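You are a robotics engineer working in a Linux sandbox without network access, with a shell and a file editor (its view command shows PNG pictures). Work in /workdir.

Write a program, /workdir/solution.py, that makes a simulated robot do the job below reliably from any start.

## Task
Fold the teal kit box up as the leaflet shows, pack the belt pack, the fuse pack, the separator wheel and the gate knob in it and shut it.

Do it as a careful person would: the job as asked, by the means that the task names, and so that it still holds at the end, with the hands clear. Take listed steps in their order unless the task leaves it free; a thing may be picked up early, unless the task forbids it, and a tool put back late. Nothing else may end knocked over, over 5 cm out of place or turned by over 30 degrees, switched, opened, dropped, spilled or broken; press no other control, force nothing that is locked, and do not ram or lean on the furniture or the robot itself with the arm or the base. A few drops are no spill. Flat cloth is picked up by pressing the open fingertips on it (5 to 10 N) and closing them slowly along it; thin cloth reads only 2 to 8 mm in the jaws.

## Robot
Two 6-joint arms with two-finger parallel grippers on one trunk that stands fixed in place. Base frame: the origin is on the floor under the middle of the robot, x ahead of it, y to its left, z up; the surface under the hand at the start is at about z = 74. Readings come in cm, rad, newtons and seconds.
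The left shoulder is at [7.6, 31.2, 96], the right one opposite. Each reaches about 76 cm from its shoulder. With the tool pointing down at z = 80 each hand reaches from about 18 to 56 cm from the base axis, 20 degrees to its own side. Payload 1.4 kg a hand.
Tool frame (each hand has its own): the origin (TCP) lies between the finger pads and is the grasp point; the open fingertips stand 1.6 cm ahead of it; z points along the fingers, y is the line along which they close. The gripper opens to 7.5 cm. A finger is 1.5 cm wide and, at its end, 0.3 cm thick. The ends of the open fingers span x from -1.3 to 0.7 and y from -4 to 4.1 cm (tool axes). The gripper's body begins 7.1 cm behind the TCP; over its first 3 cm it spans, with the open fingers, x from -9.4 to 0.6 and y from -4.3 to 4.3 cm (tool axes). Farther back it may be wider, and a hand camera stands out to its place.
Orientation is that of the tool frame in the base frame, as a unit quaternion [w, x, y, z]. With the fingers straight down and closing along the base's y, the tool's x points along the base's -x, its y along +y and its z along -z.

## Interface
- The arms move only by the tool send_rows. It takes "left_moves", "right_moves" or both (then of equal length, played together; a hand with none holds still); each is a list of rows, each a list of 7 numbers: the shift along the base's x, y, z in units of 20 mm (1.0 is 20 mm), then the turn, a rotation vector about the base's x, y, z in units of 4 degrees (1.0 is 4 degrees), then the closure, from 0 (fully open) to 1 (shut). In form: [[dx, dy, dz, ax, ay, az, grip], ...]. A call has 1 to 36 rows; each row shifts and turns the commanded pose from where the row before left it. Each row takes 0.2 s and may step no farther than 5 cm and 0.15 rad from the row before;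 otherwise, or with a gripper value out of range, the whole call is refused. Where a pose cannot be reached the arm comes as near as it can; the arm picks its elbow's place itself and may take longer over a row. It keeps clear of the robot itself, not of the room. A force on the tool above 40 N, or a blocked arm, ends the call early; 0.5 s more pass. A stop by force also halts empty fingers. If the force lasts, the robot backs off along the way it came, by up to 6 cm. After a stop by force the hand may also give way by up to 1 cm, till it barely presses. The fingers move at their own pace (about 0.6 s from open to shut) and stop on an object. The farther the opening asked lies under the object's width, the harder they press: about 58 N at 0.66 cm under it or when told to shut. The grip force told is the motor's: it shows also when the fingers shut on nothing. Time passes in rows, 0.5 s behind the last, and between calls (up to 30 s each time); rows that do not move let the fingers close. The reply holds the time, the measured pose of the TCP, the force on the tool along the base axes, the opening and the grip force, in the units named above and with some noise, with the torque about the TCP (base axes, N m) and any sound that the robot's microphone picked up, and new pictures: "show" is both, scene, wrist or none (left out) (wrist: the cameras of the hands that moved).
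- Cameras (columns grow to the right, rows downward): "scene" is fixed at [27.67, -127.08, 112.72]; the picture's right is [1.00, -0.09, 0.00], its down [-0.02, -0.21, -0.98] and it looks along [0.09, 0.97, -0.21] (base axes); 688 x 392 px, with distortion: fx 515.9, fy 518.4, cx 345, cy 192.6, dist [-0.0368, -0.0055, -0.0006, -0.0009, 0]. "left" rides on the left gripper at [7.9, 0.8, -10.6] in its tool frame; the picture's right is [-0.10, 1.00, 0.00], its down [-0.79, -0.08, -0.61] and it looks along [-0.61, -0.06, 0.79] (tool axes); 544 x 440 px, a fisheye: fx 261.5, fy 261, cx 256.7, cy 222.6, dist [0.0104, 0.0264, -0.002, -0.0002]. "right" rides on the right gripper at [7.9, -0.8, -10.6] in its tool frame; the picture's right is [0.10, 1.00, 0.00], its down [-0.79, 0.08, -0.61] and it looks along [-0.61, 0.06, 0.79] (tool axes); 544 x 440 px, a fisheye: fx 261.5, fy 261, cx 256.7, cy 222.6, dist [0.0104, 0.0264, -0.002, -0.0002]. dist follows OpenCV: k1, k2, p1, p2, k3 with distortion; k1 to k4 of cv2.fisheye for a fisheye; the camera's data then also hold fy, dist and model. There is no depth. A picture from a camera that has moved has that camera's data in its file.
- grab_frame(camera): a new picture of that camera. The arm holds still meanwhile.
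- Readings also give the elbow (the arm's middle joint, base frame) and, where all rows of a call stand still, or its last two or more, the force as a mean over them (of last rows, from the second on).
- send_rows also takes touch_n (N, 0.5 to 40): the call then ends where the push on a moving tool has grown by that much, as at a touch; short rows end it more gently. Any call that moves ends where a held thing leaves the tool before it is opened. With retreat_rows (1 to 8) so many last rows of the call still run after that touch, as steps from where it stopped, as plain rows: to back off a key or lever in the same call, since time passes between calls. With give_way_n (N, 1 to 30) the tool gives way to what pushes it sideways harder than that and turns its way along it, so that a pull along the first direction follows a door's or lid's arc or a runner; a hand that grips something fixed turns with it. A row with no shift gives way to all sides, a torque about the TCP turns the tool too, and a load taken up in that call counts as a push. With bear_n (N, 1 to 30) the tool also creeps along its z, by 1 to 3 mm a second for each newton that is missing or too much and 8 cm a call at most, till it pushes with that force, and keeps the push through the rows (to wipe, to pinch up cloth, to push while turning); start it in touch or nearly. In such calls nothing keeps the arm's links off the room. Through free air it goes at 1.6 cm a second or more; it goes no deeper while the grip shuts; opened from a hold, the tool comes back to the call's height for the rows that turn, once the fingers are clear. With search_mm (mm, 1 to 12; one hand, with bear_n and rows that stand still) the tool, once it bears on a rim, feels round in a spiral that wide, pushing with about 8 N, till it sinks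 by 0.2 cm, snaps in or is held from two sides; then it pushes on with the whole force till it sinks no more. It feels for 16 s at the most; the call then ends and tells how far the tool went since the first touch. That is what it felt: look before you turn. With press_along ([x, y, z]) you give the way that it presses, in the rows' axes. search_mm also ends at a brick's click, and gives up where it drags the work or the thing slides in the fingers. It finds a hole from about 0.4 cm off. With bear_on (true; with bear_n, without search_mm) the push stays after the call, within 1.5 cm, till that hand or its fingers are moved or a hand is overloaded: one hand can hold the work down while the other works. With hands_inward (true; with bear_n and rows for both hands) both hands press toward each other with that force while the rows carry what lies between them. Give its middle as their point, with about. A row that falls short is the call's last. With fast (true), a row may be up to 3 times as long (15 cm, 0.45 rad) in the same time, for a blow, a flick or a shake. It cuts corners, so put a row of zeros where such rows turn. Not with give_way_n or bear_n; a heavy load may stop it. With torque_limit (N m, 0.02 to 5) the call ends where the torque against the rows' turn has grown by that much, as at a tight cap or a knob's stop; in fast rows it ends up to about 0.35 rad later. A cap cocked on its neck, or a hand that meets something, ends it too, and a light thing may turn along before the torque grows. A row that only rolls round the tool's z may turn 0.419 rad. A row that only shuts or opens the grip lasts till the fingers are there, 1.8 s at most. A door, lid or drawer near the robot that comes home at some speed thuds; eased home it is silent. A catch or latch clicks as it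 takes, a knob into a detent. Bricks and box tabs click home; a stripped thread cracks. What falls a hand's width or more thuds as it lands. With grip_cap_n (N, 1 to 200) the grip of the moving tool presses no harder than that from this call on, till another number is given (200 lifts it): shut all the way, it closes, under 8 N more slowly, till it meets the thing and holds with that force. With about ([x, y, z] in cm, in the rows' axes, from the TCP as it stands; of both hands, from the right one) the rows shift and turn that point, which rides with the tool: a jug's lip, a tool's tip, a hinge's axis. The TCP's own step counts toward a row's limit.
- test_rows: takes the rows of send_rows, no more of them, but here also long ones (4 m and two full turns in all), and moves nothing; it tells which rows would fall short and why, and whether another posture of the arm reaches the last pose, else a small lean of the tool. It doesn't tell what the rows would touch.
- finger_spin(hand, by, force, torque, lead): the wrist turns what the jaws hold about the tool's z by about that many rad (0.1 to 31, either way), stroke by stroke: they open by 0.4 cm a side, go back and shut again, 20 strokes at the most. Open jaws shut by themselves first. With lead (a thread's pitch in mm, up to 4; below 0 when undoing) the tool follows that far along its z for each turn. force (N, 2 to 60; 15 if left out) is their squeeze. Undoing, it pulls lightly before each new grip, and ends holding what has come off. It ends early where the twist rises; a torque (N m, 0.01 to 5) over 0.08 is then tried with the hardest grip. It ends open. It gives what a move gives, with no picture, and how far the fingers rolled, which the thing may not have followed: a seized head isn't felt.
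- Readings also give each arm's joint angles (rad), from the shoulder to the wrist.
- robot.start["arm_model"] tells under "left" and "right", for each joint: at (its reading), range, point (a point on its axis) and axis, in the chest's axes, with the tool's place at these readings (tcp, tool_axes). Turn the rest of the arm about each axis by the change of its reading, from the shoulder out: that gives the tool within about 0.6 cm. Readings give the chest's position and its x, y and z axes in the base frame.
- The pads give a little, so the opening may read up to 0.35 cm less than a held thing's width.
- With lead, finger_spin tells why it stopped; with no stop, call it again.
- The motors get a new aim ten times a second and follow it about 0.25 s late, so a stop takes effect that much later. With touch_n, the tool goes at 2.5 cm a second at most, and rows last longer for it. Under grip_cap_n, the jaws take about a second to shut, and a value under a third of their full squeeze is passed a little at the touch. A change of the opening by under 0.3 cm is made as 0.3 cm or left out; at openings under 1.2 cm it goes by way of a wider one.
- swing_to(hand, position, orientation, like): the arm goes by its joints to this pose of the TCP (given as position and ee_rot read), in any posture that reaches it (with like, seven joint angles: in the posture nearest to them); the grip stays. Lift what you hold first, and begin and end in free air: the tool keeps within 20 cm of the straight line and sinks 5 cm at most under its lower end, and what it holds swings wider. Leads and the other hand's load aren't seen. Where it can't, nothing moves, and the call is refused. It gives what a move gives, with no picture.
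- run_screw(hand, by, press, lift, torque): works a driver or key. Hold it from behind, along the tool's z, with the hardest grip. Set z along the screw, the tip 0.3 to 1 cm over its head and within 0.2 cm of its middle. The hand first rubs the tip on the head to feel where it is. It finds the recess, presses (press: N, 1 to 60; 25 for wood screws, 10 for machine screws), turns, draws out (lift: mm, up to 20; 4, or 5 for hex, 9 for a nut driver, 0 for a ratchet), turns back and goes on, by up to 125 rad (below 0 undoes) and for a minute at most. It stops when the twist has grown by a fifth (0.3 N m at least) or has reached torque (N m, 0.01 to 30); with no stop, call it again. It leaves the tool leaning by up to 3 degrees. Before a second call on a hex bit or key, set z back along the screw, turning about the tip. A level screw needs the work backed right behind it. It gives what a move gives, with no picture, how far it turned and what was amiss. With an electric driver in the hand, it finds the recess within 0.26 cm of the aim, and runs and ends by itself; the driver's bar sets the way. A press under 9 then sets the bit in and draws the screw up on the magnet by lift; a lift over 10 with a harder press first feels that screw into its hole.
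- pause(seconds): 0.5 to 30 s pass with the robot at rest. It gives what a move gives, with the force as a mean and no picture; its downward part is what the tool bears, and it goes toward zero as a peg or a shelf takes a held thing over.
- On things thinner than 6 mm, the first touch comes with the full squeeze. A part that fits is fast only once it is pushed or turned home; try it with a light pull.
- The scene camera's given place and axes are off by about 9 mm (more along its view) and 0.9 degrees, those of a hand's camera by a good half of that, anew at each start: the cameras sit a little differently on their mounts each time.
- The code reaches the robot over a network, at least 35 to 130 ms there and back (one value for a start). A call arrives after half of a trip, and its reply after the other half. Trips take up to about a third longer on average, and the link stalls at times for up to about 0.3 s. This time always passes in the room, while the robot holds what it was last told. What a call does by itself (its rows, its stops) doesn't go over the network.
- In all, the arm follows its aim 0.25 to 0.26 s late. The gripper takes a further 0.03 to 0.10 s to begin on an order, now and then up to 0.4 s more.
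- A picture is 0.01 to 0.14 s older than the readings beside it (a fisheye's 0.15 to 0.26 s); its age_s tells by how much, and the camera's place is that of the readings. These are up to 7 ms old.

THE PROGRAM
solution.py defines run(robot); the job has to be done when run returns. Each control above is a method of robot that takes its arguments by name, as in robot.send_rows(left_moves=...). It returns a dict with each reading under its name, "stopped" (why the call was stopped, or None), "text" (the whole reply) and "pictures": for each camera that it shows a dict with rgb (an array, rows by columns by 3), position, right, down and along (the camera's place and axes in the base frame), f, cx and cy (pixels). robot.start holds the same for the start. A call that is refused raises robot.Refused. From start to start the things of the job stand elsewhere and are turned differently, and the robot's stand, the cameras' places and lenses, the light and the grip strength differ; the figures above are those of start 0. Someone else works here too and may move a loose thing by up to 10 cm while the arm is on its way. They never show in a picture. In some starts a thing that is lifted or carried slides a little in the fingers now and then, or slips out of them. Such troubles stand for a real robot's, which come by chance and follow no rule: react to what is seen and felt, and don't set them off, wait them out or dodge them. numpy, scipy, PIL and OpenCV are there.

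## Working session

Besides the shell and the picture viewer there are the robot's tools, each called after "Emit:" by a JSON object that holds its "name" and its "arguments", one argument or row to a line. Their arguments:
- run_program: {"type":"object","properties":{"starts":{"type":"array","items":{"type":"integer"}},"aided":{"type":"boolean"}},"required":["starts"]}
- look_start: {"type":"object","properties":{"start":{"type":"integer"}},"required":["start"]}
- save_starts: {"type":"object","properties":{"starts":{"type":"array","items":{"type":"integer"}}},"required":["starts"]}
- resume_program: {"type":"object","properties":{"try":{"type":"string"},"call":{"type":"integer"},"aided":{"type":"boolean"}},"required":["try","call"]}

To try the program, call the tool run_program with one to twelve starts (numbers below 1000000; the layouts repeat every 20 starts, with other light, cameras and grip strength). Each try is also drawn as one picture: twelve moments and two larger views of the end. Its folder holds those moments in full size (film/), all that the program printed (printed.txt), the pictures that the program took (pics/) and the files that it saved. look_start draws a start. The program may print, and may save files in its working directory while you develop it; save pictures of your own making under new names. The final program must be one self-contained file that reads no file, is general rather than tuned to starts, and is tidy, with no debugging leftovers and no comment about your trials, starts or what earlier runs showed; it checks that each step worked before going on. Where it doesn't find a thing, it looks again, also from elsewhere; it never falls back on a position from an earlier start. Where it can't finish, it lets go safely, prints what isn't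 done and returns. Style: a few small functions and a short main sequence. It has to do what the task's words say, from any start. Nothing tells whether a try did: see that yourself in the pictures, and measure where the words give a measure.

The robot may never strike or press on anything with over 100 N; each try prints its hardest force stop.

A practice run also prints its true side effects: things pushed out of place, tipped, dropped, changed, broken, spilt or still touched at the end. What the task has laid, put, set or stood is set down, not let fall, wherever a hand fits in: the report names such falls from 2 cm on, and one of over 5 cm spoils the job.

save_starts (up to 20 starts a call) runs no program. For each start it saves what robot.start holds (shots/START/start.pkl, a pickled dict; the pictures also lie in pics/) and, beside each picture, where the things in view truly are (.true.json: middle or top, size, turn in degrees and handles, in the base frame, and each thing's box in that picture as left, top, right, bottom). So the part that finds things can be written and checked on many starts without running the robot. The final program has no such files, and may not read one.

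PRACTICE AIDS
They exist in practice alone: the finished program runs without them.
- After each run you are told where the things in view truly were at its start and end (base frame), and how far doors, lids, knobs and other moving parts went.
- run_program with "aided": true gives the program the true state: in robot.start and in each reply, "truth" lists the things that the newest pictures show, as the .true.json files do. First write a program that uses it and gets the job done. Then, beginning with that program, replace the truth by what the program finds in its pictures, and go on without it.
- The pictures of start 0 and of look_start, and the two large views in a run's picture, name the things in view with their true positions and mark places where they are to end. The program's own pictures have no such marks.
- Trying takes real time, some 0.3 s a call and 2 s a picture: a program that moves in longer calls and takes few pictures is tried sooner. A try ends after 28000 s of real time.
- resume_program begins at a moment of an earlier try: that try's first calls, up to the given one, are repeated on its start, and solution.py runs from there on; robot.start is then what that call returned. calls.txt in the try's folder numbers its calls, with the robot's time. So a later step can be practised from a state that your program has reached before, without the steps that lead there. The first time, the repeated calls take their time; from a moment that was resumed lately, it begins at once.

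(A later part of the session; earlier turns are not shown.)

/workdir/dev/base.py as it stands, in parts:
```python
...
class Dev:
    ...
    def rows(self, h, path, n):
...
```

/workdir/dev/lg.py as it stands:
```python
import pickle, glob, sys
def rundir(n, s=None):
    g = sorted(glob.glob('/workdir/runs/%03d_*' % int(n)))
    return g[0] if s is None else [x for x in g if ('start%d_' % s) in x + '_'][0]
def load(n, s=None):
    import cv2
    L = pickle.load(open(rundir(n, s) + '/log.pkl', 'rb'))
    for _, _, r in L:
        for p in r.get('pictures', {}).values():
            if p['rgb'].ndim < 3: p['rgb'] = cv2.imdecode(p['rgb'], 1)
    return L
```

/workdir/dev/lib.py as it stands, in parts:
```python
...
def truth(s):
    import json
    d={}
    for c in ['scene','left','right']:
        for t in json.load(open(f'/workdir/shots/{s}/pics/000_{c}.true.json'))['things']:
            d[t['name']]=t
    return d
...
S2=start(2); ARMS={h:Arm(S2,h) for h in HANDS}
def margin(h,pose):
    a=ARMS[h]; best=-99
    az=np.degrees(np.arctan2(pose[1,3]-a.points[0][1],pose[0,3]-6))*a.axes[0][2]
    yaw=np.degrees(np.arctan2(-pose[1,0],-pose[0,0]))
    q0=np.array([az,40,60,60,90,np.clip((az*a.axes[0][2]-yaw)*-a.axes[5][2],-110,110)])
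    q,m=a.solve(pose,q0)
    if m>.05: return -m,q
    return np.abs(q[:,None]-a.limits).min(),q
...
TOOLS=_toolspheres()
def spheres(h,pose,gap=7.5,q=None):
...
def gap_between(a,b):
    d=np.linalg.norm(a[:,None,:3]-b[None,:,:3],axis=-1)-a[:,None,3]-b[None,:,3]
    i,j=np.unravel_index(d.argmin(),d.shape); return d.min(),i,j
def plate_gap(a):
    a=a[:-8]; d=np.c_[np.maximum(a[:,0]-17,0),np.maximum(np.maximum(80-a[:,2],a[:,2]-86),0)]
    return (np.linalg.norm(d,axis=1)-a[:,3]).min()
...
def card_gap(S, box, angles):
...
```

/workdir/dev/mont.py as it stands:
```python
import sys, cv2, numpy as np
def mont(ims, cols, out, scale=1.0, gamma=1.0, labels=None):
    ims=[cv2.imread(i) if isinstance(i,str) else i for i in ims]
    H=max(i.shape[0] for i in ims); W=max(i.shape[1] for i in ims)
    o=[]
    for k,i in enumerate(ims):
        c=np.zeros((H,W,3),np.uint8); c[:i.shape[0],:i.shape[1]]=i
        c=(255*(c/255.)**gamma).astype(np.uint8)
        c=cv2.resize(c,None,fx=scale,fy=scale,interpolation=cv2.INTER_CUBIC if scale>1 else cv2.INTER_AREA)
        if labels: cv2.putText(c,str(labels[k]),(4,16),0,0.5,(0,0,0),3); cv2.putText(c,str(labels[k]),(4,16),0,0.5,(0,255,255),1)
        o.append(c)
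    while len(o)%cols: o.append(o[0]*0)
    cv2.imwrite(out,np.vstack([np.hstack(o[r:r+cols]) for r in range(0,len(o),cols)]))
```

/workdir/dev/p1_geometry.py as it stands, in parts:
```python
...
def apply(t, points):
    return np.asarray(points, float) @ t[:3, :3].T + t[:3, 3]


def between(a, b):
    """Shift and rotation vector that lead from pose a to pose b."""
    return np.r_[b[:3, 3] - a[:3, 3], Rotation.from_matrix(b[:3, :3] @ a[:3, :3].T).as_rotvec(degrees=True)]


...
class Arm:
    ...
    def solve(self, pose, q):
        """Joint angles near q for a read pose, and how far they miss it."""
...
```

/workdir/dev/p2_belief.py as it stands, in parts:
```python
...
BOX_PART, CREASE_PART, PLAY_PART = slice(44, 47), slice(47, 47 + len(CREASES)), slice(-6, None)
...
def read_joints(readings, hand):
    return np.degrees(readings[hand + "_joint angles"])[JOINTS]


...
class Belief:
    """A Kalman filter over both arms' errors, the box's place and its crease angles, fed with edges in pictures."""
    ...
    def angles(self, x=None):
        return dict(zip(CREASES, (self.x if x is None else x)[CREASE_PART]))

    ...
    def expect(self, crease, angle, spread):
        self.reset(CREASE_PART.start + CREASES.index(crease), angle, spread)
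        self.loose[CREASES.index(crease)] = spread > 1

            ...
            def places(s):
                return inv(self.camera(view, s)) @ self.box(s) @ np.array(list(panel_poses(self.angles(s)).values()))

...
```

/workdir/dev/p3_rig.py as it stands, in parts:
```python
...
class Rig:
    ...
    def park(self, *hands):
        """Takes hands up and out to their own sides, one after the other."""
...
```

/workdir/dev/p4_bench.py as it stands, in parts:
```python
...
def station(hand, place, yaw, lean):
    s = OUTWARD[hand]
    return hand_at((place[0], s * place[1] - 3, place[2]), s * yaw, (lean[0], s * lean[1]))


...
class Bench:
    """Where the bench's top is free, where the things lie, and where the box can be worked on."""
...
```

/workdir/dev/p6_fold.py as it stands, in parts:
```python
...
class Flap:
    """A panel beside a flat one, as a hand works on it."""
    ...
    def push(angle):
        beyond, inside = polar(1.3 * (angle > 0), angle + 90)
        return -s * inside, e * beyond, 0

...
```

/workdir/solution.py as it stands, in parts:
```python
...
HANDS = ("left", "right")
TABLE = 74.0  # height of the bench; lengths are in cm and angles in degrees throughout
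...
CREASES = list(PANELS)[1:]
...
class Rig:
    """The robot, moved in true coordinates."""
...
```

```bash
cd /workdir/dev; cat > dry.py <<'E'
#!/usr/bin/env python3
"""dry.py starts... [-v] [-dx=1]: plays the job on ideal arms and prints tight clearances."""
import sys, traceback
from lib import *
OPT=dict(a[1:].split('=') for a in sys.argv[1:] if '=' in a)
class DryRobot:
    def __init__(s): s.start=dict(S2); s.angles={}; s.n=0; s.n0=0; s.boxtrue=None
    def pause(s,seconds): return s.rig.now
    def grab_frame(s,camera): pass
SHOWN=set()
class DryRig(Rig):
    verbose="-v" in sys.argv
    def look(s,*a,**k): pass
    def view(s,h): return None
    def set(s,h,pose,push,grip):
        q,_=s.belief.arms[h].solve(pose,read_joints(s.now,h)); s.now=dict(s.now)
        s.now[h+"_joint angles"]=np.insert(np.radians(q),2,0); s.now[h+"_position"]=pose[:3,3]
        s.now[h+"_ee_rot"]=np.roll(Rotation.from_matrix(pose[:3,:3]).as_quat(),1); s.now[h+"_force"]=-2*push; s.now[h+"_grip_width"]=max(7.5*(1-grip),s.holding)
        return q
    def send(s,rows,**o):
        w=dict(apart=(99,),plate=(99,),lim=(99,),low=(99,),card=(99,),elbow=(999,),leaf=(99,),step=(99,))
        n=len(next(iter(rows.values())))
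        for i in range(n):
            for h in rows:
                d=between(s.aim[h],rows[h][i][0]); w["step"]=min(w["step"],(round(min(5-np.linalg.norm(d[:3]),8.59-np.linalg.norm(d[3:])),1),i,h))
                s.aim[h],s.goal[h],s.push[h],s.grip[h]=rows[h][i]; s.set(h,*rows[h][i][1:])
            if i%2 and i<n-1: continue
            for kind,poses in (("pose",s.goal),("aim",s.aim)):
                Q={h:s.belief.arms[h].solve(poses[h],read_joints(s.now,h))[0] for h in HANDS}
                S={h:spheres(h,poses[h],s.now[h+"_grip_width"],Q[h]) for h in HANDS}
                d,a,b=gap_between(S["left"],S["right"]); w["apart"]=min(w["apart"],(round(d,1),i,kind,int(a),int(b)))
                for h in rows:
                    w["plate"]=min(w["plate"],(round(plate_gap(S[h]),1),i,kind,h))
                    m=np.abs(Q[h][:,None]-ARMS[h].limits); w["lim"]=min(w["lim"],(round(m.min()),i,h,int(m.min(1).argmin())))
                    w["elbow"]=min(w["elbow"],(round(Q[h][2]),i,h))
                    if kind=="pose":
                        body=np.r_[S[h][:len(TOOLS)],S[h][-22:]]
                        w["low"]=min(w["low"],(round((body[:,2]-body[:,3]).min()-TABLE,1),i,h))
                        d,name=card_gap(S[h] if s.free else body,s.box,s.belief.angles()); w["card"]=min(w["card"],(round(d,1),i,h,name))
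                        w["leaf"]=min(w["leaf"],(round(gap_between(S[h],s.leaf)[0],1),i,h))
        bad={k:tuple(float(x) if isinstance(x,np.floating) else x for x in v) for k,v in w.items() if v[0]<dict(apart=2.5,plate=1.8,lim=5,low=2.5,card=1,elbow=38,leaf=1.5,step=0.3)[k] or s.verbose}
        if bad:
            st=">".join(f"{f.name}:{LINE(f.lineno)}" for f in traceback.extract_stack() if f.filename=="<string>" and f.name not in("move","go","play","<genexpr>","<module>","job","fold","work_lid"))
            key=(s.tag,st,tuple((k,round(v[0]/(3 if k in('lim','elbow') else .7))) for k,v in bad.items()))
            if key not in SHOWN: print(" ",s.tag,st,"rows",n,bad)
            SHOWN.add(key)
        s.robot.n+=1
        return 0
    def move(s,paths,speed=10,**k):
        s.free=speed>=8
        if k.get("grip_cap_n")==35 and s.tag in THINGS: s.holding=THINGS[s.tag][0][1]
        if k.get("grip_cap_n")==200:
            if s.holding: s.true[s.tag]=np.r_[apply(s.box,(*THINGS[s.tag][1],0))[:2],0]
            s.holding=0
        return Rig.move(s,paths,speed,**k)
ENDS=np.cumsum([open(f).read().count('\n') for f in sorted(glob.glob('p[0-8]_*.py'))])
def LINE(n): return n-np.r_[0,ENDS][np.searchsorted(ENDS,n)]
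def note(*a,**k): pass
def compare(rig,tag): pass
def mark(*a): pass
def glance(rig,bench,hand,name):
    if "slide" == traceback.extract_stack()[-2].name: rig.true[name]=bench.places[name].copy(); print("   slid",name,"to",rig.true[name][:2].round())
    bench.places[name]=rig.true[name].copy(); return True
def setang(rig,**k):
    for c,a in k.items(): rig.belief.expect(c,a,2)
def after(f,effect):
    def g(rig,*a):
        rig.tag=a[0] if a else f.__name__; r=f(rig,*a); effect(rig,*a); return r
    g.__name__=f.__name__; return g
OUT={"flap":68,"far wing":98,"near wing":98}
FOLDS=[(c,after(f,lambda rig,c,_:setang(rig,**{c:OUT.get(c,90)})),*r) for c,f,*r in FOLDS]
Flap.bend=(lambda f:lambda s,rig,a:(f(s,rig,a),setang(rig,**{rig.tag:OUT.get(rig.tag,90)})))(Flap.bend)
raise_front=(lambda f:lambda rig:(f(rig),setang(rig,front=90,rim=90,inner=90)))(raise_front)
push_lid=(lambda f:lambda rig,b,l:(f(rig,b,l),setang(rig,**(dict(back=48,lid=8) if b<90 else dict(back=90,lid=66))))[0])(push_lid)
raise_back=after(raise_back,lambda rig:None); tuck_flap=after(tuck_flap,lambda rig:setang(rig,back=90,lid=90,flap=90))
pack=(lambda f:lambda rig,bench,name:(setattr(rig,'tag',name),f(rig,bench,name)))(pack)
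bring_box=(lambda f:lambda rig,bench,x,y:(f(rig,bench,x,y),rig.belief.x.__setitem__(BOX_PART,(x+float(OPT.get('dx',0)),y+float(OPT.get('dy',0)),float(OPT.get('da',0))))))(bring_box)
Belief.measure=Belief.see=lambda *a,**k:True
D=pickle.load(open('bench53.pkl','rb'))
for st in [int(a) for a in sys.argv[1:] if a[0]!="-"]:
    print("start",st); T=truth(st); R=DryRobot(); rig=R.rig=DryRig(R); rig.tag="start"; rig.holding=0
    rig.belief.x[BOX_PART]=*T['teal kit box']['centre'][:2],T['teal kit box']['yaw']
    bench=Bench.__new__(Bench)
    if st in D: bench.__dict__.update(D[st][2])
    else: bench.top=(GRID[...,0]>17)&(abs(GRID[...,1]+3)<56)&~((GRID[...,0]>60)&(abs(GRID[...,1]+4)<16)); bench.far,bench.near=37,40
    bench.places={k:np.r_[T[k]['centre'][:2],T[k]['yaw']] for k in THINGS}; rig.true={k:v.copy() for k,v in bench.places.items()}
    foot=[(GRID[i,j,0],GRID[i,j,1]) for j in range(35,95) for i in [np.argmax((GRID[:,0,0]>45)&~bench.top[:,j])] if i and GRID[i,j,0]<77]
    x0=min(p[0] for p in foot); rig.leaf=np.array([(x+.6*h,y,TABLE+.8*h,0) for x,y in foot if x<x0+9 for h in range(0,28,2)])
    for h in HANDS:
        pose=station(h,*BOX_VIEWS[-1]); rig.goal[h]=rig.aim[h]=pose
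        rig.now=dict(rig.now); rig.now[h+"_joint angles"]=np.insert(np.radians(margin(h,pose)[1]),2,0); rig.set(h,pose,np.zeros(3),0)
    rig.park(*HANDS)
    try:
        if "-things" in sys.argv:
            bring_box(rig,bench,bench.far,-11.5); rig.belief.x[BOX_PART]=38,-4,0
            setang(rig,**{c:OUT.get(c,90) for c in CREASES}); setang(rig,back=48,lid=8)
            for name in THINGS: pack(rig,bench,name)
        else: job(rig,bench)
    except Failed as e: print("  FAILED",rig.tag,[f"{f.name}:{LINE(f.lineno)}" for f in traceback.extract_tb(e.__traceback__)][2:],e)
    print("  calls",R.n)
E
time ./dry.py 2
```

```text
start 2Traceback (most recent call last):
  File "/workdir/dev/./dry.py", line 98, in <module>
    else: job(rig,bench)
          ~~~^^^^^^^^^^^
  File "<string>", line 1333, in job
  File "<string>", line 1194, in fold
  File "<string>", line 1003, in bring_box
  File "<string>", line 851, in clear
  File "<string>", line 829, in slide
  File "<string>", line 816, in hover
  File "<string>", line 790, in glance
  File "<string>", line 670, in sightings
  File "<string>", line 653, in colour_maps
AttributeError: 'NoneType' object has no attribute 'picture'

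real	0m0.621s
user	0m0.666s
sys	0m0.079s
```

```bash
cd /workdir/dev; wc -l p[0-8]_*.py; sed -i 's/^from lib import \*$/exec(compile(open("\/workdir\/dev\/lib.py").read(),"lib","exec"))/' dry.py; time ./dry.py 2
```

```text
  257 p1_geometry.py
  219 p2_belief.py
  153 p3_rig.py
  131 p4_bench.py
  167 p5_things.py
  275 p6_fold.py
  124 p7_lid.py
   12 p8_main.py
 1338 total
start 2
   slid separator wheel to [ 38. -37.]
   slid gate knob to [ 51. -37.]
  FAILED far side ['fold:272', 'inspect:25', 'move:55', 'move:80', 'aims:58'] a place is out of the right arm's reach
  calls 44
real	0m2.911s
user	0m2.949s
sys	0m0.157s
```

```bash
cd /workdir/dev; ls; wc -l p*.py; cat p1_geometry.py p2_belief.py
```

```text
all.py
base.py
bench53.pkl
cal53.pkl
calib.pkl
cam.py
dbg.py
dry.py
e1.py
e10.py
e11.py
e12.py
e13.py
e14.py
e15.py
e16.py
e17.py
e18.py
e19.py
e2.py
e20.py
e21.py
e22.py
e23.py
e24.py
e25.py
e26.py
e27.py
e28.py
e29.py
e3.py
e30.py
e31.py
e32.py
e33.py
e34.py
e35.py
e36.py
e37.py
e38.py
e39.py
e4.py
e5.py
e6.py
e7.py
e8.py
e9.py
errmodel.py
film.py
flatfit.py
lg.py
lib.py
median.npy
mk.py
mont.py
old
old_p2.txt
opt.py
outline.py
p1_geometry.py
p2_belief.py
p3_rig.py
p4_bench.py
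p5_things.py
p6_fold.py
p7_lid.py
p8_main.py
pr.sh
probe.pkl
show.py
t1.py
t10.py
t11.py
t12.py
t13.py
t14.py
t15.py
t16.py
t17.py
t18.py
t19.py
t2.py
t20.py
t21.py
t22.py
t23.py
t24.py
t3.py
t4.py
t5.py
t6.py
t7.py
t8.py
t9.py
tips.py
tips2.py
  257 p1_geometry.py
  219 p2_belief.py
  153 p3_rig.py
  131 p4_bench.py
  167 p5_things.py
  275 p6_fold.py
  124 p7_lid.py
   12 p8_main.py
 1338 total
import itertools
import re

import cv2
import numpy as np
from scipy import ndimage
from scipy.spatial.transform import Rotation

HANDS = ("left", "right")
OTHER = {"left": "right", "right": "left"}
OUTWARD = {"left": 1, "right": -1}  # each hand's own side, along y
TABLE = 74.0  # height of the bench; lengths are in cm and angles in degrees throughout
CARD = 0.15  # half the card's thickness


class Failed(Exception):
    """A step that could not be done."""


class Amiss(Failed):
    """A try that has to be broken off, and may be made again."""


# ---------------------------------------------------------------- poses (4 x 4 matrices)

X, Y, Z = np.eye(3)


def turn(axis, deg, at=(0, 0, 0)):
    """Rotation about the unit vector `axis` through the point `at`."""
    k = np.array([[0, -axis[2], axis[1]], [axis[2], 0, -axis[0]], [-axis[1], axis[0], 0]])
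    a = np.radians(deg)
    t = np.eye(4)
    t[:3, :3] += np.sin(a) * k + (1 - np.cos(a)) * k @ k
    t[:3, 3] = at - t[:3, :3] @ at
    return t


def shift(*v):
    t = np.eye(4)
    t[:3, 3] = np.hstack(v)
    return t


def twist(v):
    """Pose from a shift and a rotation vector."""
    angle = np.linalg.norm(v[3:])
    return shift(v[:3]) @ turn(v[3:] / max(angle, 1e-12), angle)


def frame(position, axes):
    t = shift(position)
    t[:3, :3] = Rotation.from_matrix(np.array(axes, float).T).as_matrix()
    return t


def apply(t, points):
    return np.asarray(points, float) @ t[:3, :3].T + t[:3, 3]


def between(a, b):
    """Shift and rotation vector that lead from pose a to pose b."""
    return np.r_[b[:3, 3] - a[:3, 3], Rotation.from_matrix(b[:3, :3] @ a[:3, :3].T).as_rotvec(degrees=True)]


def moved(a, step):
    b = twist(np.r_[0, 0, 0, step[3:]]) @ a
    b[:3, 3] = a[:3, 3] + step[:3]
    return b


inv = np.linalg.inv


def unit(v):
    return v / np.maximum(np.linalg.norm(v, axis=-1, keepdims=True), 1e-9)


def polar(radius, angle):
    return radius * np.array([np.cos(np.radians(angle)), np.sin(np.radians(angle))])


# ---------------------------------------------------------------- the arms

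JOINTS = [0, 1, 3, 4, 5, 6]
# What the readings may be off by: joint zeros, sag per N m, the arm's foot, the camera's mount.
ARM_ERRORS = np.r_[1, 2, 2, 3, 2, 2, 0.1, 0.15, 0.6, 1, 0.8, 0.5, 0.4, 0.4, 0.8, 0.1, 0.55, 0.55, 0.55, 0.6, 0.6, 0.6]
JOINT_SPRINGS = np.array([5, 5, 5, 0.175, 0.175, 0.175])  # N m for each degree that a joint is off its aim
LINK_MASSES = np.array([1.47, 0.98, 0.47, 0.4, 0.6])


class Arm:
    def __init__(self, start, hand):
        model, chest = start["arm_model"][hand], np.array(start["chest position"])
        self.zero = np.degrees(model["at"])[JOINTS]
        self.limits = np.degrees(model["range"])[JOINTS]
        self.points = np.array(model["point"])[JOINTS] + chest
        self.axes = unit(np.array(model["axis"])[JOINTS])
        self.tool = frame(model["tcp"] + chest, model["tool_axes"])

    def chain(self, q):
        """Tool pose, joint places and joint axes as the robot reads them at the joint angles q."""
        t, points, axes = np.eye(4), [], []
        for axis, point, change in zip(self.axes, self.points, q - self.zero):
            points.append(apply(t, point))
            axes.append(t[:3, :3] @ axis)
            t = t @ turn(axis, change, point)
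        return t @ self.tool, np.array(points), np.array(axes)

    def error(self, q, errors):
        """The transform from the tool's read pose to its true one."""
        tool, points, axes = self.chain(q)
        weights = np.vstack([(points[1:5] + points[2:]) / 2, apply(tool, (-3.5, 0, -9))])
        torque = [0.098 * LINK_MASSES[j:] @ np.cross(weights[j:] - points[j + 1], -Z) @ axes[j + 1] for j in range(4)]
        true = self.chain(q + errors[:6] + np.r_[0, errors[6:10] * torque, 0])[0]
        foot = shift(self.points[0])
        return foot @ twist(errors[10:16]) @ inv(foot) @ true @ inv(tool)

    def lead(self, q, force):
        """The transform by which the aim has to lead the tool for it to push with this force."""
        tool, points, axes = self.chain(q)
        torque = np.cross(axes, apply(tool, (0, 0, 1.5)) - points) @ force / 100
        return self.chain(q + torque / JOINT_SPRINGS)[0] @ inv(tool)

    def solve(self, pose, q):
        """Joint angles near q for a read pose, and how far they miss it."""
        for _ in range(30):
            tool, points, axes = self.chain(q)
            miss = between(tool, pose) * [1, 1, 1, 0.3, 0.3, 0.3]
            if np.linalg.norm(miss) < 0.02:
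                break
            jacobian = np.vstack([np.radians(np.cross(axes, tool[:3, 3] - points).T), 0.3 * axes.T])
            step = np.linalg.solve(jacobian.T @ jacobian + 2e-4 * np.eye(6), jacobian.T @ miss)
            q = np.clip(q + step * min(1, 30 / np.abs(step).max()), *self.limits.T)
        return q, np.linalg.norm(miss)


# ---------------------------------------------------------------- the box
# Box frame: origin in the middle of the floor, x toward the far side wall, y toward the lid.

def both_halves(half):
    return half + [(-x, y) for x, y in half[::-1]]


def box_panels():
    """Each panel's parent, a point on its crease, the crease's axis and its outline in the flat blank."""
    panels = {
        "floor": (None, None, None, both_halves([(9.65, -8.17), (9.65, 8.17)])),
        "front": ("floor", (0, -8.17, 0), -X, both_halves([(9.65, -13.66), (9.65, -8.17)])),
        "rim": ("front", (0, -13.66, 0), -X, both_halves([(9.4, -14.34), (9.4, -13.66)])),
        "inner": ("rim", (0, -14.34, 0), -X, both_halves([(9.1, -19.6), (9.4, -14.34)])),
        "back": ("floor", (0, 8.17, 0), X, both_halves([(9.6, 8.17), (9.6, 13.66)])),
        "lid": ("back", (0, 13.66, 0), X, both_halves([(9.24, 13.66), (9.24, 28.96)])),
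        "flap": ("lid", (0, 28.96, 0), X, both_halves([(8.7, 28.96), (7.5, 33.55)])),
    }
    side = [(9.65, -7.8), (15.15, -7.8), (15.15, 7.8), (9.65, 7.8)]
    ear = [(9.95, 7.8), (14.96, 7.8), (14.96, 11.78), (14, 13.75), (9.95, 13.75)]
    wing = [(9.24, 14.2), (10.6, 14.8), (11.9, 16), (12.96, 17.6), (13.86, 19.5), (13.86, 26.4), (9.24, 28.25)]
    for name, s in (("near", -1), ("far", 1)):
        panels[name + " side"] = ("floor", (9.65 * s, 0, 0), -s * Y, [(s * x, y) for x, y in side][::s])
        panels[name + " wing"] = ("lid", (9.24 * s, 0, 0), -s * Y, [(s * x, y) for x, y in wing][::s])
        for end, e in (("front", -1), ("back", 1)):
            outline = [(s * x, e * y) for x, y in ear][::s * e]
            panels[f"{name} {end} ear"] = (name + " side", (0, 7.8 * e, 0), e * X, outline)
    return panels


PANELS = box_panels()
CREASES = list(PANELS)[1:]


def panel_poses(angles):
    """For each panel, the transform from the flat blank to the box frame."""
    poses = {"floor": np.eye(4)}
    for name in CREASES:
        parent, at, axis, _ = PANELS[name]
        poses[name] = poses[parent] @ turn(axis, angles.get(name, 0), at)
    return poses


def hanging_on(creases):
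    """The panels that these creases move."""
    children = [name for name in CREASES if PANELS[name][0] in creases]
    return [*creases, *hanging_on(children)] if children else list(creases)


def edge_samples():
    """Points along all panel edges, with outward normals, panel numbers and whether the edge is a cut one."""
    rows = []
    for number, (_, _, _, outline) in enumerate(PANELS.values()):
        for a, b in zip(np.array(outline), np.roll(outline, -1, 0)):
            length, along = np.linalg.norm(b - a), unit(b - a)
            for t in np.arange(0.35, length - 0.25, 0.5):
                p, normal = a + t * along, np.array([along[1], -along[0]])
                joined = any(cv2.pointPolygonTest(np.float32(o[3]), tuple(p + 0.03 * normal), False) > 0
                             for o in PANELS.values())
                rows.append([*p, 0, *normal, 0, number, not joined])
    rows = np.array(rows)
    return rows[:, :3], rows[:, 3:6], rows[:, 6].astype(int), rows[:, 7] > 0


EDGE_POINTS, EDGE_NORMALS, EDGE_PANEL, EDGE_CUT = edge_samples()


def edge_points(angles, inset=0):
    """The points along the panels' edges, in the box frame."""
    poses = np.array(list(panel_poses(angles).values()))[EDGE_PANEL]
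    return np.einsum("nij,nj->ni", poses[:, :3, :3], EDGE_POINTS - inset * EDGE_NORMALS) + poses[:, :3, 3]


def first_hit(poses, eye, points):
    """Where the rays from eye through points first meet the card, in units of the way to the points."""
    nearest = np.full(len(points), np.inf)
    for name, pose in poses.items():
        back = inv(pose)
        e, p = apply(back, eye), apply(back, points)
        t = e[2] / (e[2] - p[:, 2] + 1e-12)
        hit = (e + t[:, None] * (p - e))[:, :2]
        corners = np.array(PANELS[name][3])
        normals = (np.roll(corners, -1, 0) - corners)[:, ::-1] * [1, -1]
        inside = (hit @ normals.T < (corners * normals).sum(1)).all(1) & (t > 0)
        nearest[inside] = np.minimum(nearest, t)[inside]
    return nearest


# ---------------------------------------------------------------- pictures

def project(picture, points):
    """Pixels of points given in the camera's frame."""
    k = picture["dist"]
    r = np.hypot(points[..., 0], points[..., 1]) + 1e-9
    a = np.arctan2(r, points[..., 2])
    if picture["model"] == "fisheye":
        radius = a * np.polyval([k[3], k[2], k[1], k[0], 1], np.minimum(a, 1.6) ** 2)
    else:
        a = np.tan(np.minimum(a, 1.0))
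        radius = a * np.polyval([k[4], k[1], k[0], 1], a ** 2)
    return points[..., :2] * (radius / r)[..., None] * [picture["f"], picture["fy"]] + [picture["cx"], picture["cy"]]


def sample(image, pixels):
    return ndimage.map_coordinates(image, [pixels[..., 1], pixels[..., 0]], order=1)


def fingertip_pixels(images):
    """The two open fingertips, from several pictures of one hand camera: only the fingers stay dark in all."""
    value = cv2.GaussianBlur(np.max([image.max(-1) for image in images], 0).astype(np.float32), (0, 0), 0.6)
    level = (np.percentile(value[240:330, 100:420], 15) + np.percentile(value[120:200, 120:400], 10)) / 2
    dark = cv2.resize(value, None, fx=4, fy=4, interpolation=cv2.INTER_CUBIC) < level
    labels = cv2.connectedComponents(dark[:1200].astype(np.uint8))[1]
    tips = []
    for left in (440, 1160):
        strip = labels[:, left:left + 480]
        rows, columns = np.nonzero(strip == np.bincount(strip[1040:1160].ravel(), minlength=2)[1:].argmax() + 1)
        top = rows < rows.min() + 12
        tips.append([columns[top].mean() + left, rows[top].mean()])
    return (np.array(tips) - 1.5) / 4


# ---------------------------------------------------------------- what is known of arms and box

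ARM_PART = {hand: slice(22 * i, 22 * i + 22) for i, hand in enumerate(HANDS)}
BOX_PART, CREASE_PART, PLAY_PART = slice(44, 47), slice(47, 47 + len(CREASES)), slice(-6, None)
PLAY = np.r_[0.08, 0.08, 0.08, 0.2, 0.2, 0.2]  # what a single picture's pose is off by, beyond the arm's errors
WIDE_SEARCH, CLOSE_SEARCH = (40, 28, 20, 14, 9, 6, 4, 3), (20, 13, 8, 5, 3)  # pixels, in turn
SEEN_TIPS = np.array([[0.55, -3.85, 1.35], [0.55, 3.85, 1.35]])  # in the tool frame


class View:
    """A hand camera's picture with the arm's readings."""

    def __init__(self, hand, picture, readings):
        self.hand, self.picture = hand, picture
        self.q = read_joints(readings, hand)
        self.tool = read_pose(readings, hand)
        self.camera = frame(picture["position"], [picture[axis] for axis in ("right", "down", "along")])
        self.rgb = cv2.GaussianBlur(picture["rgb"].astype(np.float32), (0, 0), 0.6)
        self.chroma, self.value = self.rgb[..., 1] - self.rgb[..., 0], self.rgb.max(-1)
        self.white = np.percentile(self.value[::4, ::4], 90)


def read_joints(readings, hand):
    return np.degrees(readings[hand + "_joint angles"])[JOINTS]


def read_pose(readings, hand):
    return frame(readings[hand + "_position"], Rotation.from_quat(np.roll(readings[hand + "_ee_rot"], -1)).as_matrix().T)


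def box_at(x, y, yaw):
    return shift(x, y, TABLE + CARD) @ turn(Z, yaw)


class Belief:
    """A Kalman filter over both arms' errors, the box's place and its crease angles, fed with edges in pictures."""

    def __init__(self, start):
        self.arms = {hand: Arm(start, hand) for hand in HANDS}
        spread = np.r_[ARM_ERRORS, ARM_ERRORS, 3, 3, 5, np.full(len(CREASES), 0.1), PLAY]
        self.x, self.cov = np.zeros(len(spread)), np.diag(spread ** 2)
        self.x[BOX_PART] = 40, -5, 0
        self.loose = np.zeros(len(CREASES), bool)  # the creases that are neither flat nor locked

    @property
    def place(self):
        return self.x[BOX_PART].copy()

    def box(self, x=None):
        return box_at(*(self.x if x is None else x)[BOX_PART])

    def angles(self, x=None):
        return dict(zip(CREASES, (self.x if x is None else x)[CREASE_PART]))

    def error(self, hand, q, x=None):
        return self.arms[hand].error(q, (self.x if x is None else x)[ARM_PART[hand]])

    def camera(self, view, x=None):
        x = self.x if x is None else x
        return self.error(view.hand, view.q, x) @ view.camera @ twist(x[ARM_PART[view.hand]][16:]) @ twist(x[PLAY_PART])

    def loosen(self, cm, deg):
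        """The box may have moved by about so much, and its loose panels by a little."""
        self.cov[BOX_PART, BOX_PART] += np.diag([cm, cm, deg]) ** 2
        self.cov[CREASE_PART, CREASE_PART] += np.diag(self.loose * min(2 * deg, 3)) ** 2

    def expect(self, crease, angle, spread):
        self.reset(CREASE_PART.start + CREASES.index(crease), angle, spread)
        self.loose[CREASES.index(crease)] = spread > 1

    def reset(self, i, mean, spread):
        self.x[i], self.cov[i], self.cov[:, i] = mean, 0, 0
        self.cov[i, i] = spread ** 2

    def jacobian(self, function, x, indices):
        value = function(x)
        jacobian = np.zeros(value.shape + x.shape)
        for i in indices:
            nudged = x.copy()
            nudged[i] += 1e-3
            jacobian[..., i] = (function(nudged) - value) * 1e3
        return value, jacobian

    def solve(self, x, jacobian, residual, weight):
        """One Gauss-Newton step from x: the new mean and covariance."""
        prior = inv(self.cov)
        cov = inv(prior + jacobian.T @ (jacobian * weight[:, None]))
        return x + cov @ (jacobian.T @ (weight * residual) + prior @ (self.x - x)), cov

    def see_fingertips(self, views):
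        """Fixes where the camera sits on its hand."""
        view, part = views[0], ARM_PART[views[0].hand]
        tips = fingertip_pixels([v.picture["rgb"] for v in views]).ravel()
        mount = np.mean([inv(v.tool) @ v.camera for v in views], 0)
        x = self.x
        for _ in range(3):
            pixels, jacobian = self.jacobian(
                lambda s: project(view.picture, apply(inv(mount @ twist(s[part][16:])), SEEN_TIPS)).ravel(),
                x, range(part.start + 16, part.stop))
            x, cov = self.solve(x, jacobian, tips - pixels, np.full(4, 0.4 ** -2))
        self.x, self.cov = x, cov

    def outline(self, view, x):
        """Where the camera should see teal end: places in the blank, panel numbers, pixels and outward directions."""
        poses = panel_poses(self.angles(x))
        stack = np.array(list(poses.values()))[EDGE_PANEL]
        to_camera = inv(self.camera(view, x)) @ self.box(x)
        eye = inv(to_camera)[:3, 3]
        points = edge_points(self.angles(x))
        normals, faces = np.einsum("nij,nj->ni", stack[:, :3, :3], EDGE_NORMALS), stack[:, :3, 2]
        sight = unit(eye - points)
        outward = np.cross(np.cross(faces, normals), sight)
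        outward = unit(outward * np.sign((outward * normals).sum(1))[:, None])
        face = CARD * np.sign((np.where(EDGE_CUT[:, None], sight, outward) * faces).sum(1))[:, None]
        inner, close, outer = (np.isfinite(first_hit(poses, eye, points + d * outward)) for d in (-0.4, 0.15, 0.4))
        shown = EDGE_CUT & (first_hit(poses, eye, points + 0.05 * normals) > 0.998)
        band = 2 * CARD * (sight * normals).sum(1) / np.linalg.norm(eye - points, axis=1) * view.picture["f"]
        bare = shown & (band > 1.4) & (points[:, 2] > 1)  # the brown cut face shows, wide enough to be told from teal
        own = np.flatnonzero(~close & ~outer & (shown & inner | ~EDGE_CUT) | bare & inner)
        seen = np.r_[own, np.flatnonzero(bare & close & outer)]
        sign = np.where(np.arange(len(seen)) < len(own), 1, -1)[:, None]
        points = points[seen] + sign * (face * faces)[seen]
        pixels = project(view.picture, apply(to_camera, points))
        normals = unit(project(view.picture, apply(to_camera, points + 0.05 * sign * outward[seen])) - pixels)
        return np.c_[EDGE_POINTS[seen] + sign * face[seen] * Z, np.ones(len(seen))], EDGE_PANEL[seen], pixels, normals

    def fit(self, view, widths, ignored=()):
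        """Fits the box's outline to a picture, searching so many pixels far in turn. Changes nothing."""
        for i, spread in enumerate(PLAY):
            self.reset(i - 6, 0, spread)
        x, everything = self.x.copy(), np.arange(len(self.x))
        for width in widths:
            flat, panel, pixels, normals = self.outline(view, x)
            offset, found, due = find_edges(view, pixels, normals, width)
            counted = ~np.isin(panel, [list(PANELS).index(name) for name in ignored])
            found, due = found & counted, due & counted
            flat, panel, normals = flat[found], panel[found], normals[found]
            targets = (pixels[found] * normals).sum(1) + offset[found]

            def places(s):
                return inv(self.camera(view, s)) @ self.box(s) @ np.array(list(panel_poses(self.angles(s)).values()))

            poses, changes = self.jacobian(places, x, np.r_[everything[ARM_PART[view.hand]], everything[44:]])

            def across(p):
                return (project(view.picture, np.einsum("nij,nj->ni", p[panel, :3], flat)) * normals).sum(1)

            now = across(poses)
            jacobian = np.array([(across(poses + 1e-3 * changes[..., i]) - now) * 1e3 for i in everything]).T
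            start, scale = x, max(0.7, width / 5)
            for _ in range(4):
                residual = targets - now - jacobian @ (x - start)
                x, cov = self.solve(x, jacobian, residual, 0.5 / (scale ** 2 + residual ** 2))
        return x, cov, int((np.abs(residual) < 1.2).sum()), int(due.sum())

    def see(self, view, widths=CLOSE_SEARCH, ignored=()):
        """Takes in a picture if it shows the box about as expected. Tells whether it does; None if it cannot tell."""
        x, cov, matched, due = self.fit(view, widths, ignored)
        SEEN.append(f"{matched}/{due}")  # dbg
        if matched > max(25, 0.6 * due):
            self.x, self.cov = x, cov
            return True
        return False if due > 60 else None

    def find(self, view, cm=12, deg=36, ignored=()):
        """As see, for a box that may be this far from where it was."""
        teal, lit = view.chroma / (view.value + 15), view.value > 0.36 * view.white
        evidence = cv2.GaussianBlur(np.float32(teal > 0.15) - np.float32((teal < 0.05) & lit), (0, 0), 2)
        points = edge_points(self.angles(), 0.6)[::5]
        shifts = np.array(list(itertools.product(np.arange(-cm, cm + 1, 1.5), repeat=2)))
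        to_camera, before, guesses = inv(self.camera(view)), (self.x.copy(), self.cov.copy()), []
        for turned in range(-deg, deg + 1, 4):
            place = self.place + (0, 0, turned)
            tried = apply(box_at(*place), points) + np.c_[shifts, np.zeros(len(shifts))][:, None]
            score = sample(evidence, project(view.picture, apply(to_camera, tried))).sum(1)
            guesses.append((score.max(), *(place + (*shifts[score.argmax()], 0))))
        for i, mean, spread in zip(range(BOX_PART.start, BOX_PART.stop), max(guesses)[1:], (6, 6, 10)):
            self.reset(i, mean, spread)
        if max(guesses)[0] > 0.25 * len(points) and self.see(view, WIDE_SEARCH, ignored):
            return True
        self.x, self.cov = before
        return False

    def agreement(self, view, x):
        """How many points of the outline a picture bears out, less half of those it should and does not."""
        offset, found, due = find_edges(view, *self.outline(view, x)[2:], 5)
        near = found * np.exp(-(offset / 3) ** 2)
        return near.sum() - 0.5 * (due * (1 - near)).sum()

    def measure(self, view, choices):
        """Finds the box in a picture, and which of the angles given for some creases it has. Tells whether it did."""
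        unsure = hanging_on(choices)
        if not (self.see(view, WIDE_SEARCH, unsure) or self.find(view, ignored=unsure)):
            return False
        x, scores = self.x.copy(), {}
        for angles in itertools.product(*choices.values()):
            x[[CREASE_PART.start + CREASES.index(crease) for crease in choices]] = angles
            scores[angles] = self.agreement(view, x)
        for crease, angle in zip(choices, max(scores, key=scores.get)):
            self.expect(crease, angle, 6)
        return self.see(view)


def find_edges(view, pixels, normals, width):
    """Along each normal: the offset at which teal ends, whether it was found and whether it was due."""
    steps = np.arange(-width - 3, width + 3.1, 0.5)
    line = pixels[:, None] + normals[:, None] * steps[:, None]
    along = normals[:, None, ::-1] * [1.5, -1.5]
    chroma, value = (sum(sample(image, line + k * along) for k in (-1, 0, 1)) / 3 for image in (view.chroma, view.value))
    teal, lit = chroma / (value + 15), value > 0.36 * view.white
    drop = (chroma[:, 4:-8] - chroma[:, 8:-4]) / view.white
    steps, rows = steps[6:-6], np.arange(len(line))
    score = drop * ((teal[:, :-12] > 0.18) & (np.minimum(teal[:, 8:-4], teal[:, 12:]) < 0.14) & lit[:, 9:-3])
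    best = (score * np.exp(-(steps / width) ** 2)).argmax(1).clip(1, len(steps) - 2)
    a, b, c = (drop[rows, best + i] for i in (-1, 0, 1))
    offset = steps[best] + 0.5 * np.clip(0.5 * (a - c) / np.minimum(a - 2 * b + c, -1e-6), -1, 1)
    return offset, score[rows, best] > 0.05, (lit | (teal > 0.2)).mean(1) > 0.8
```

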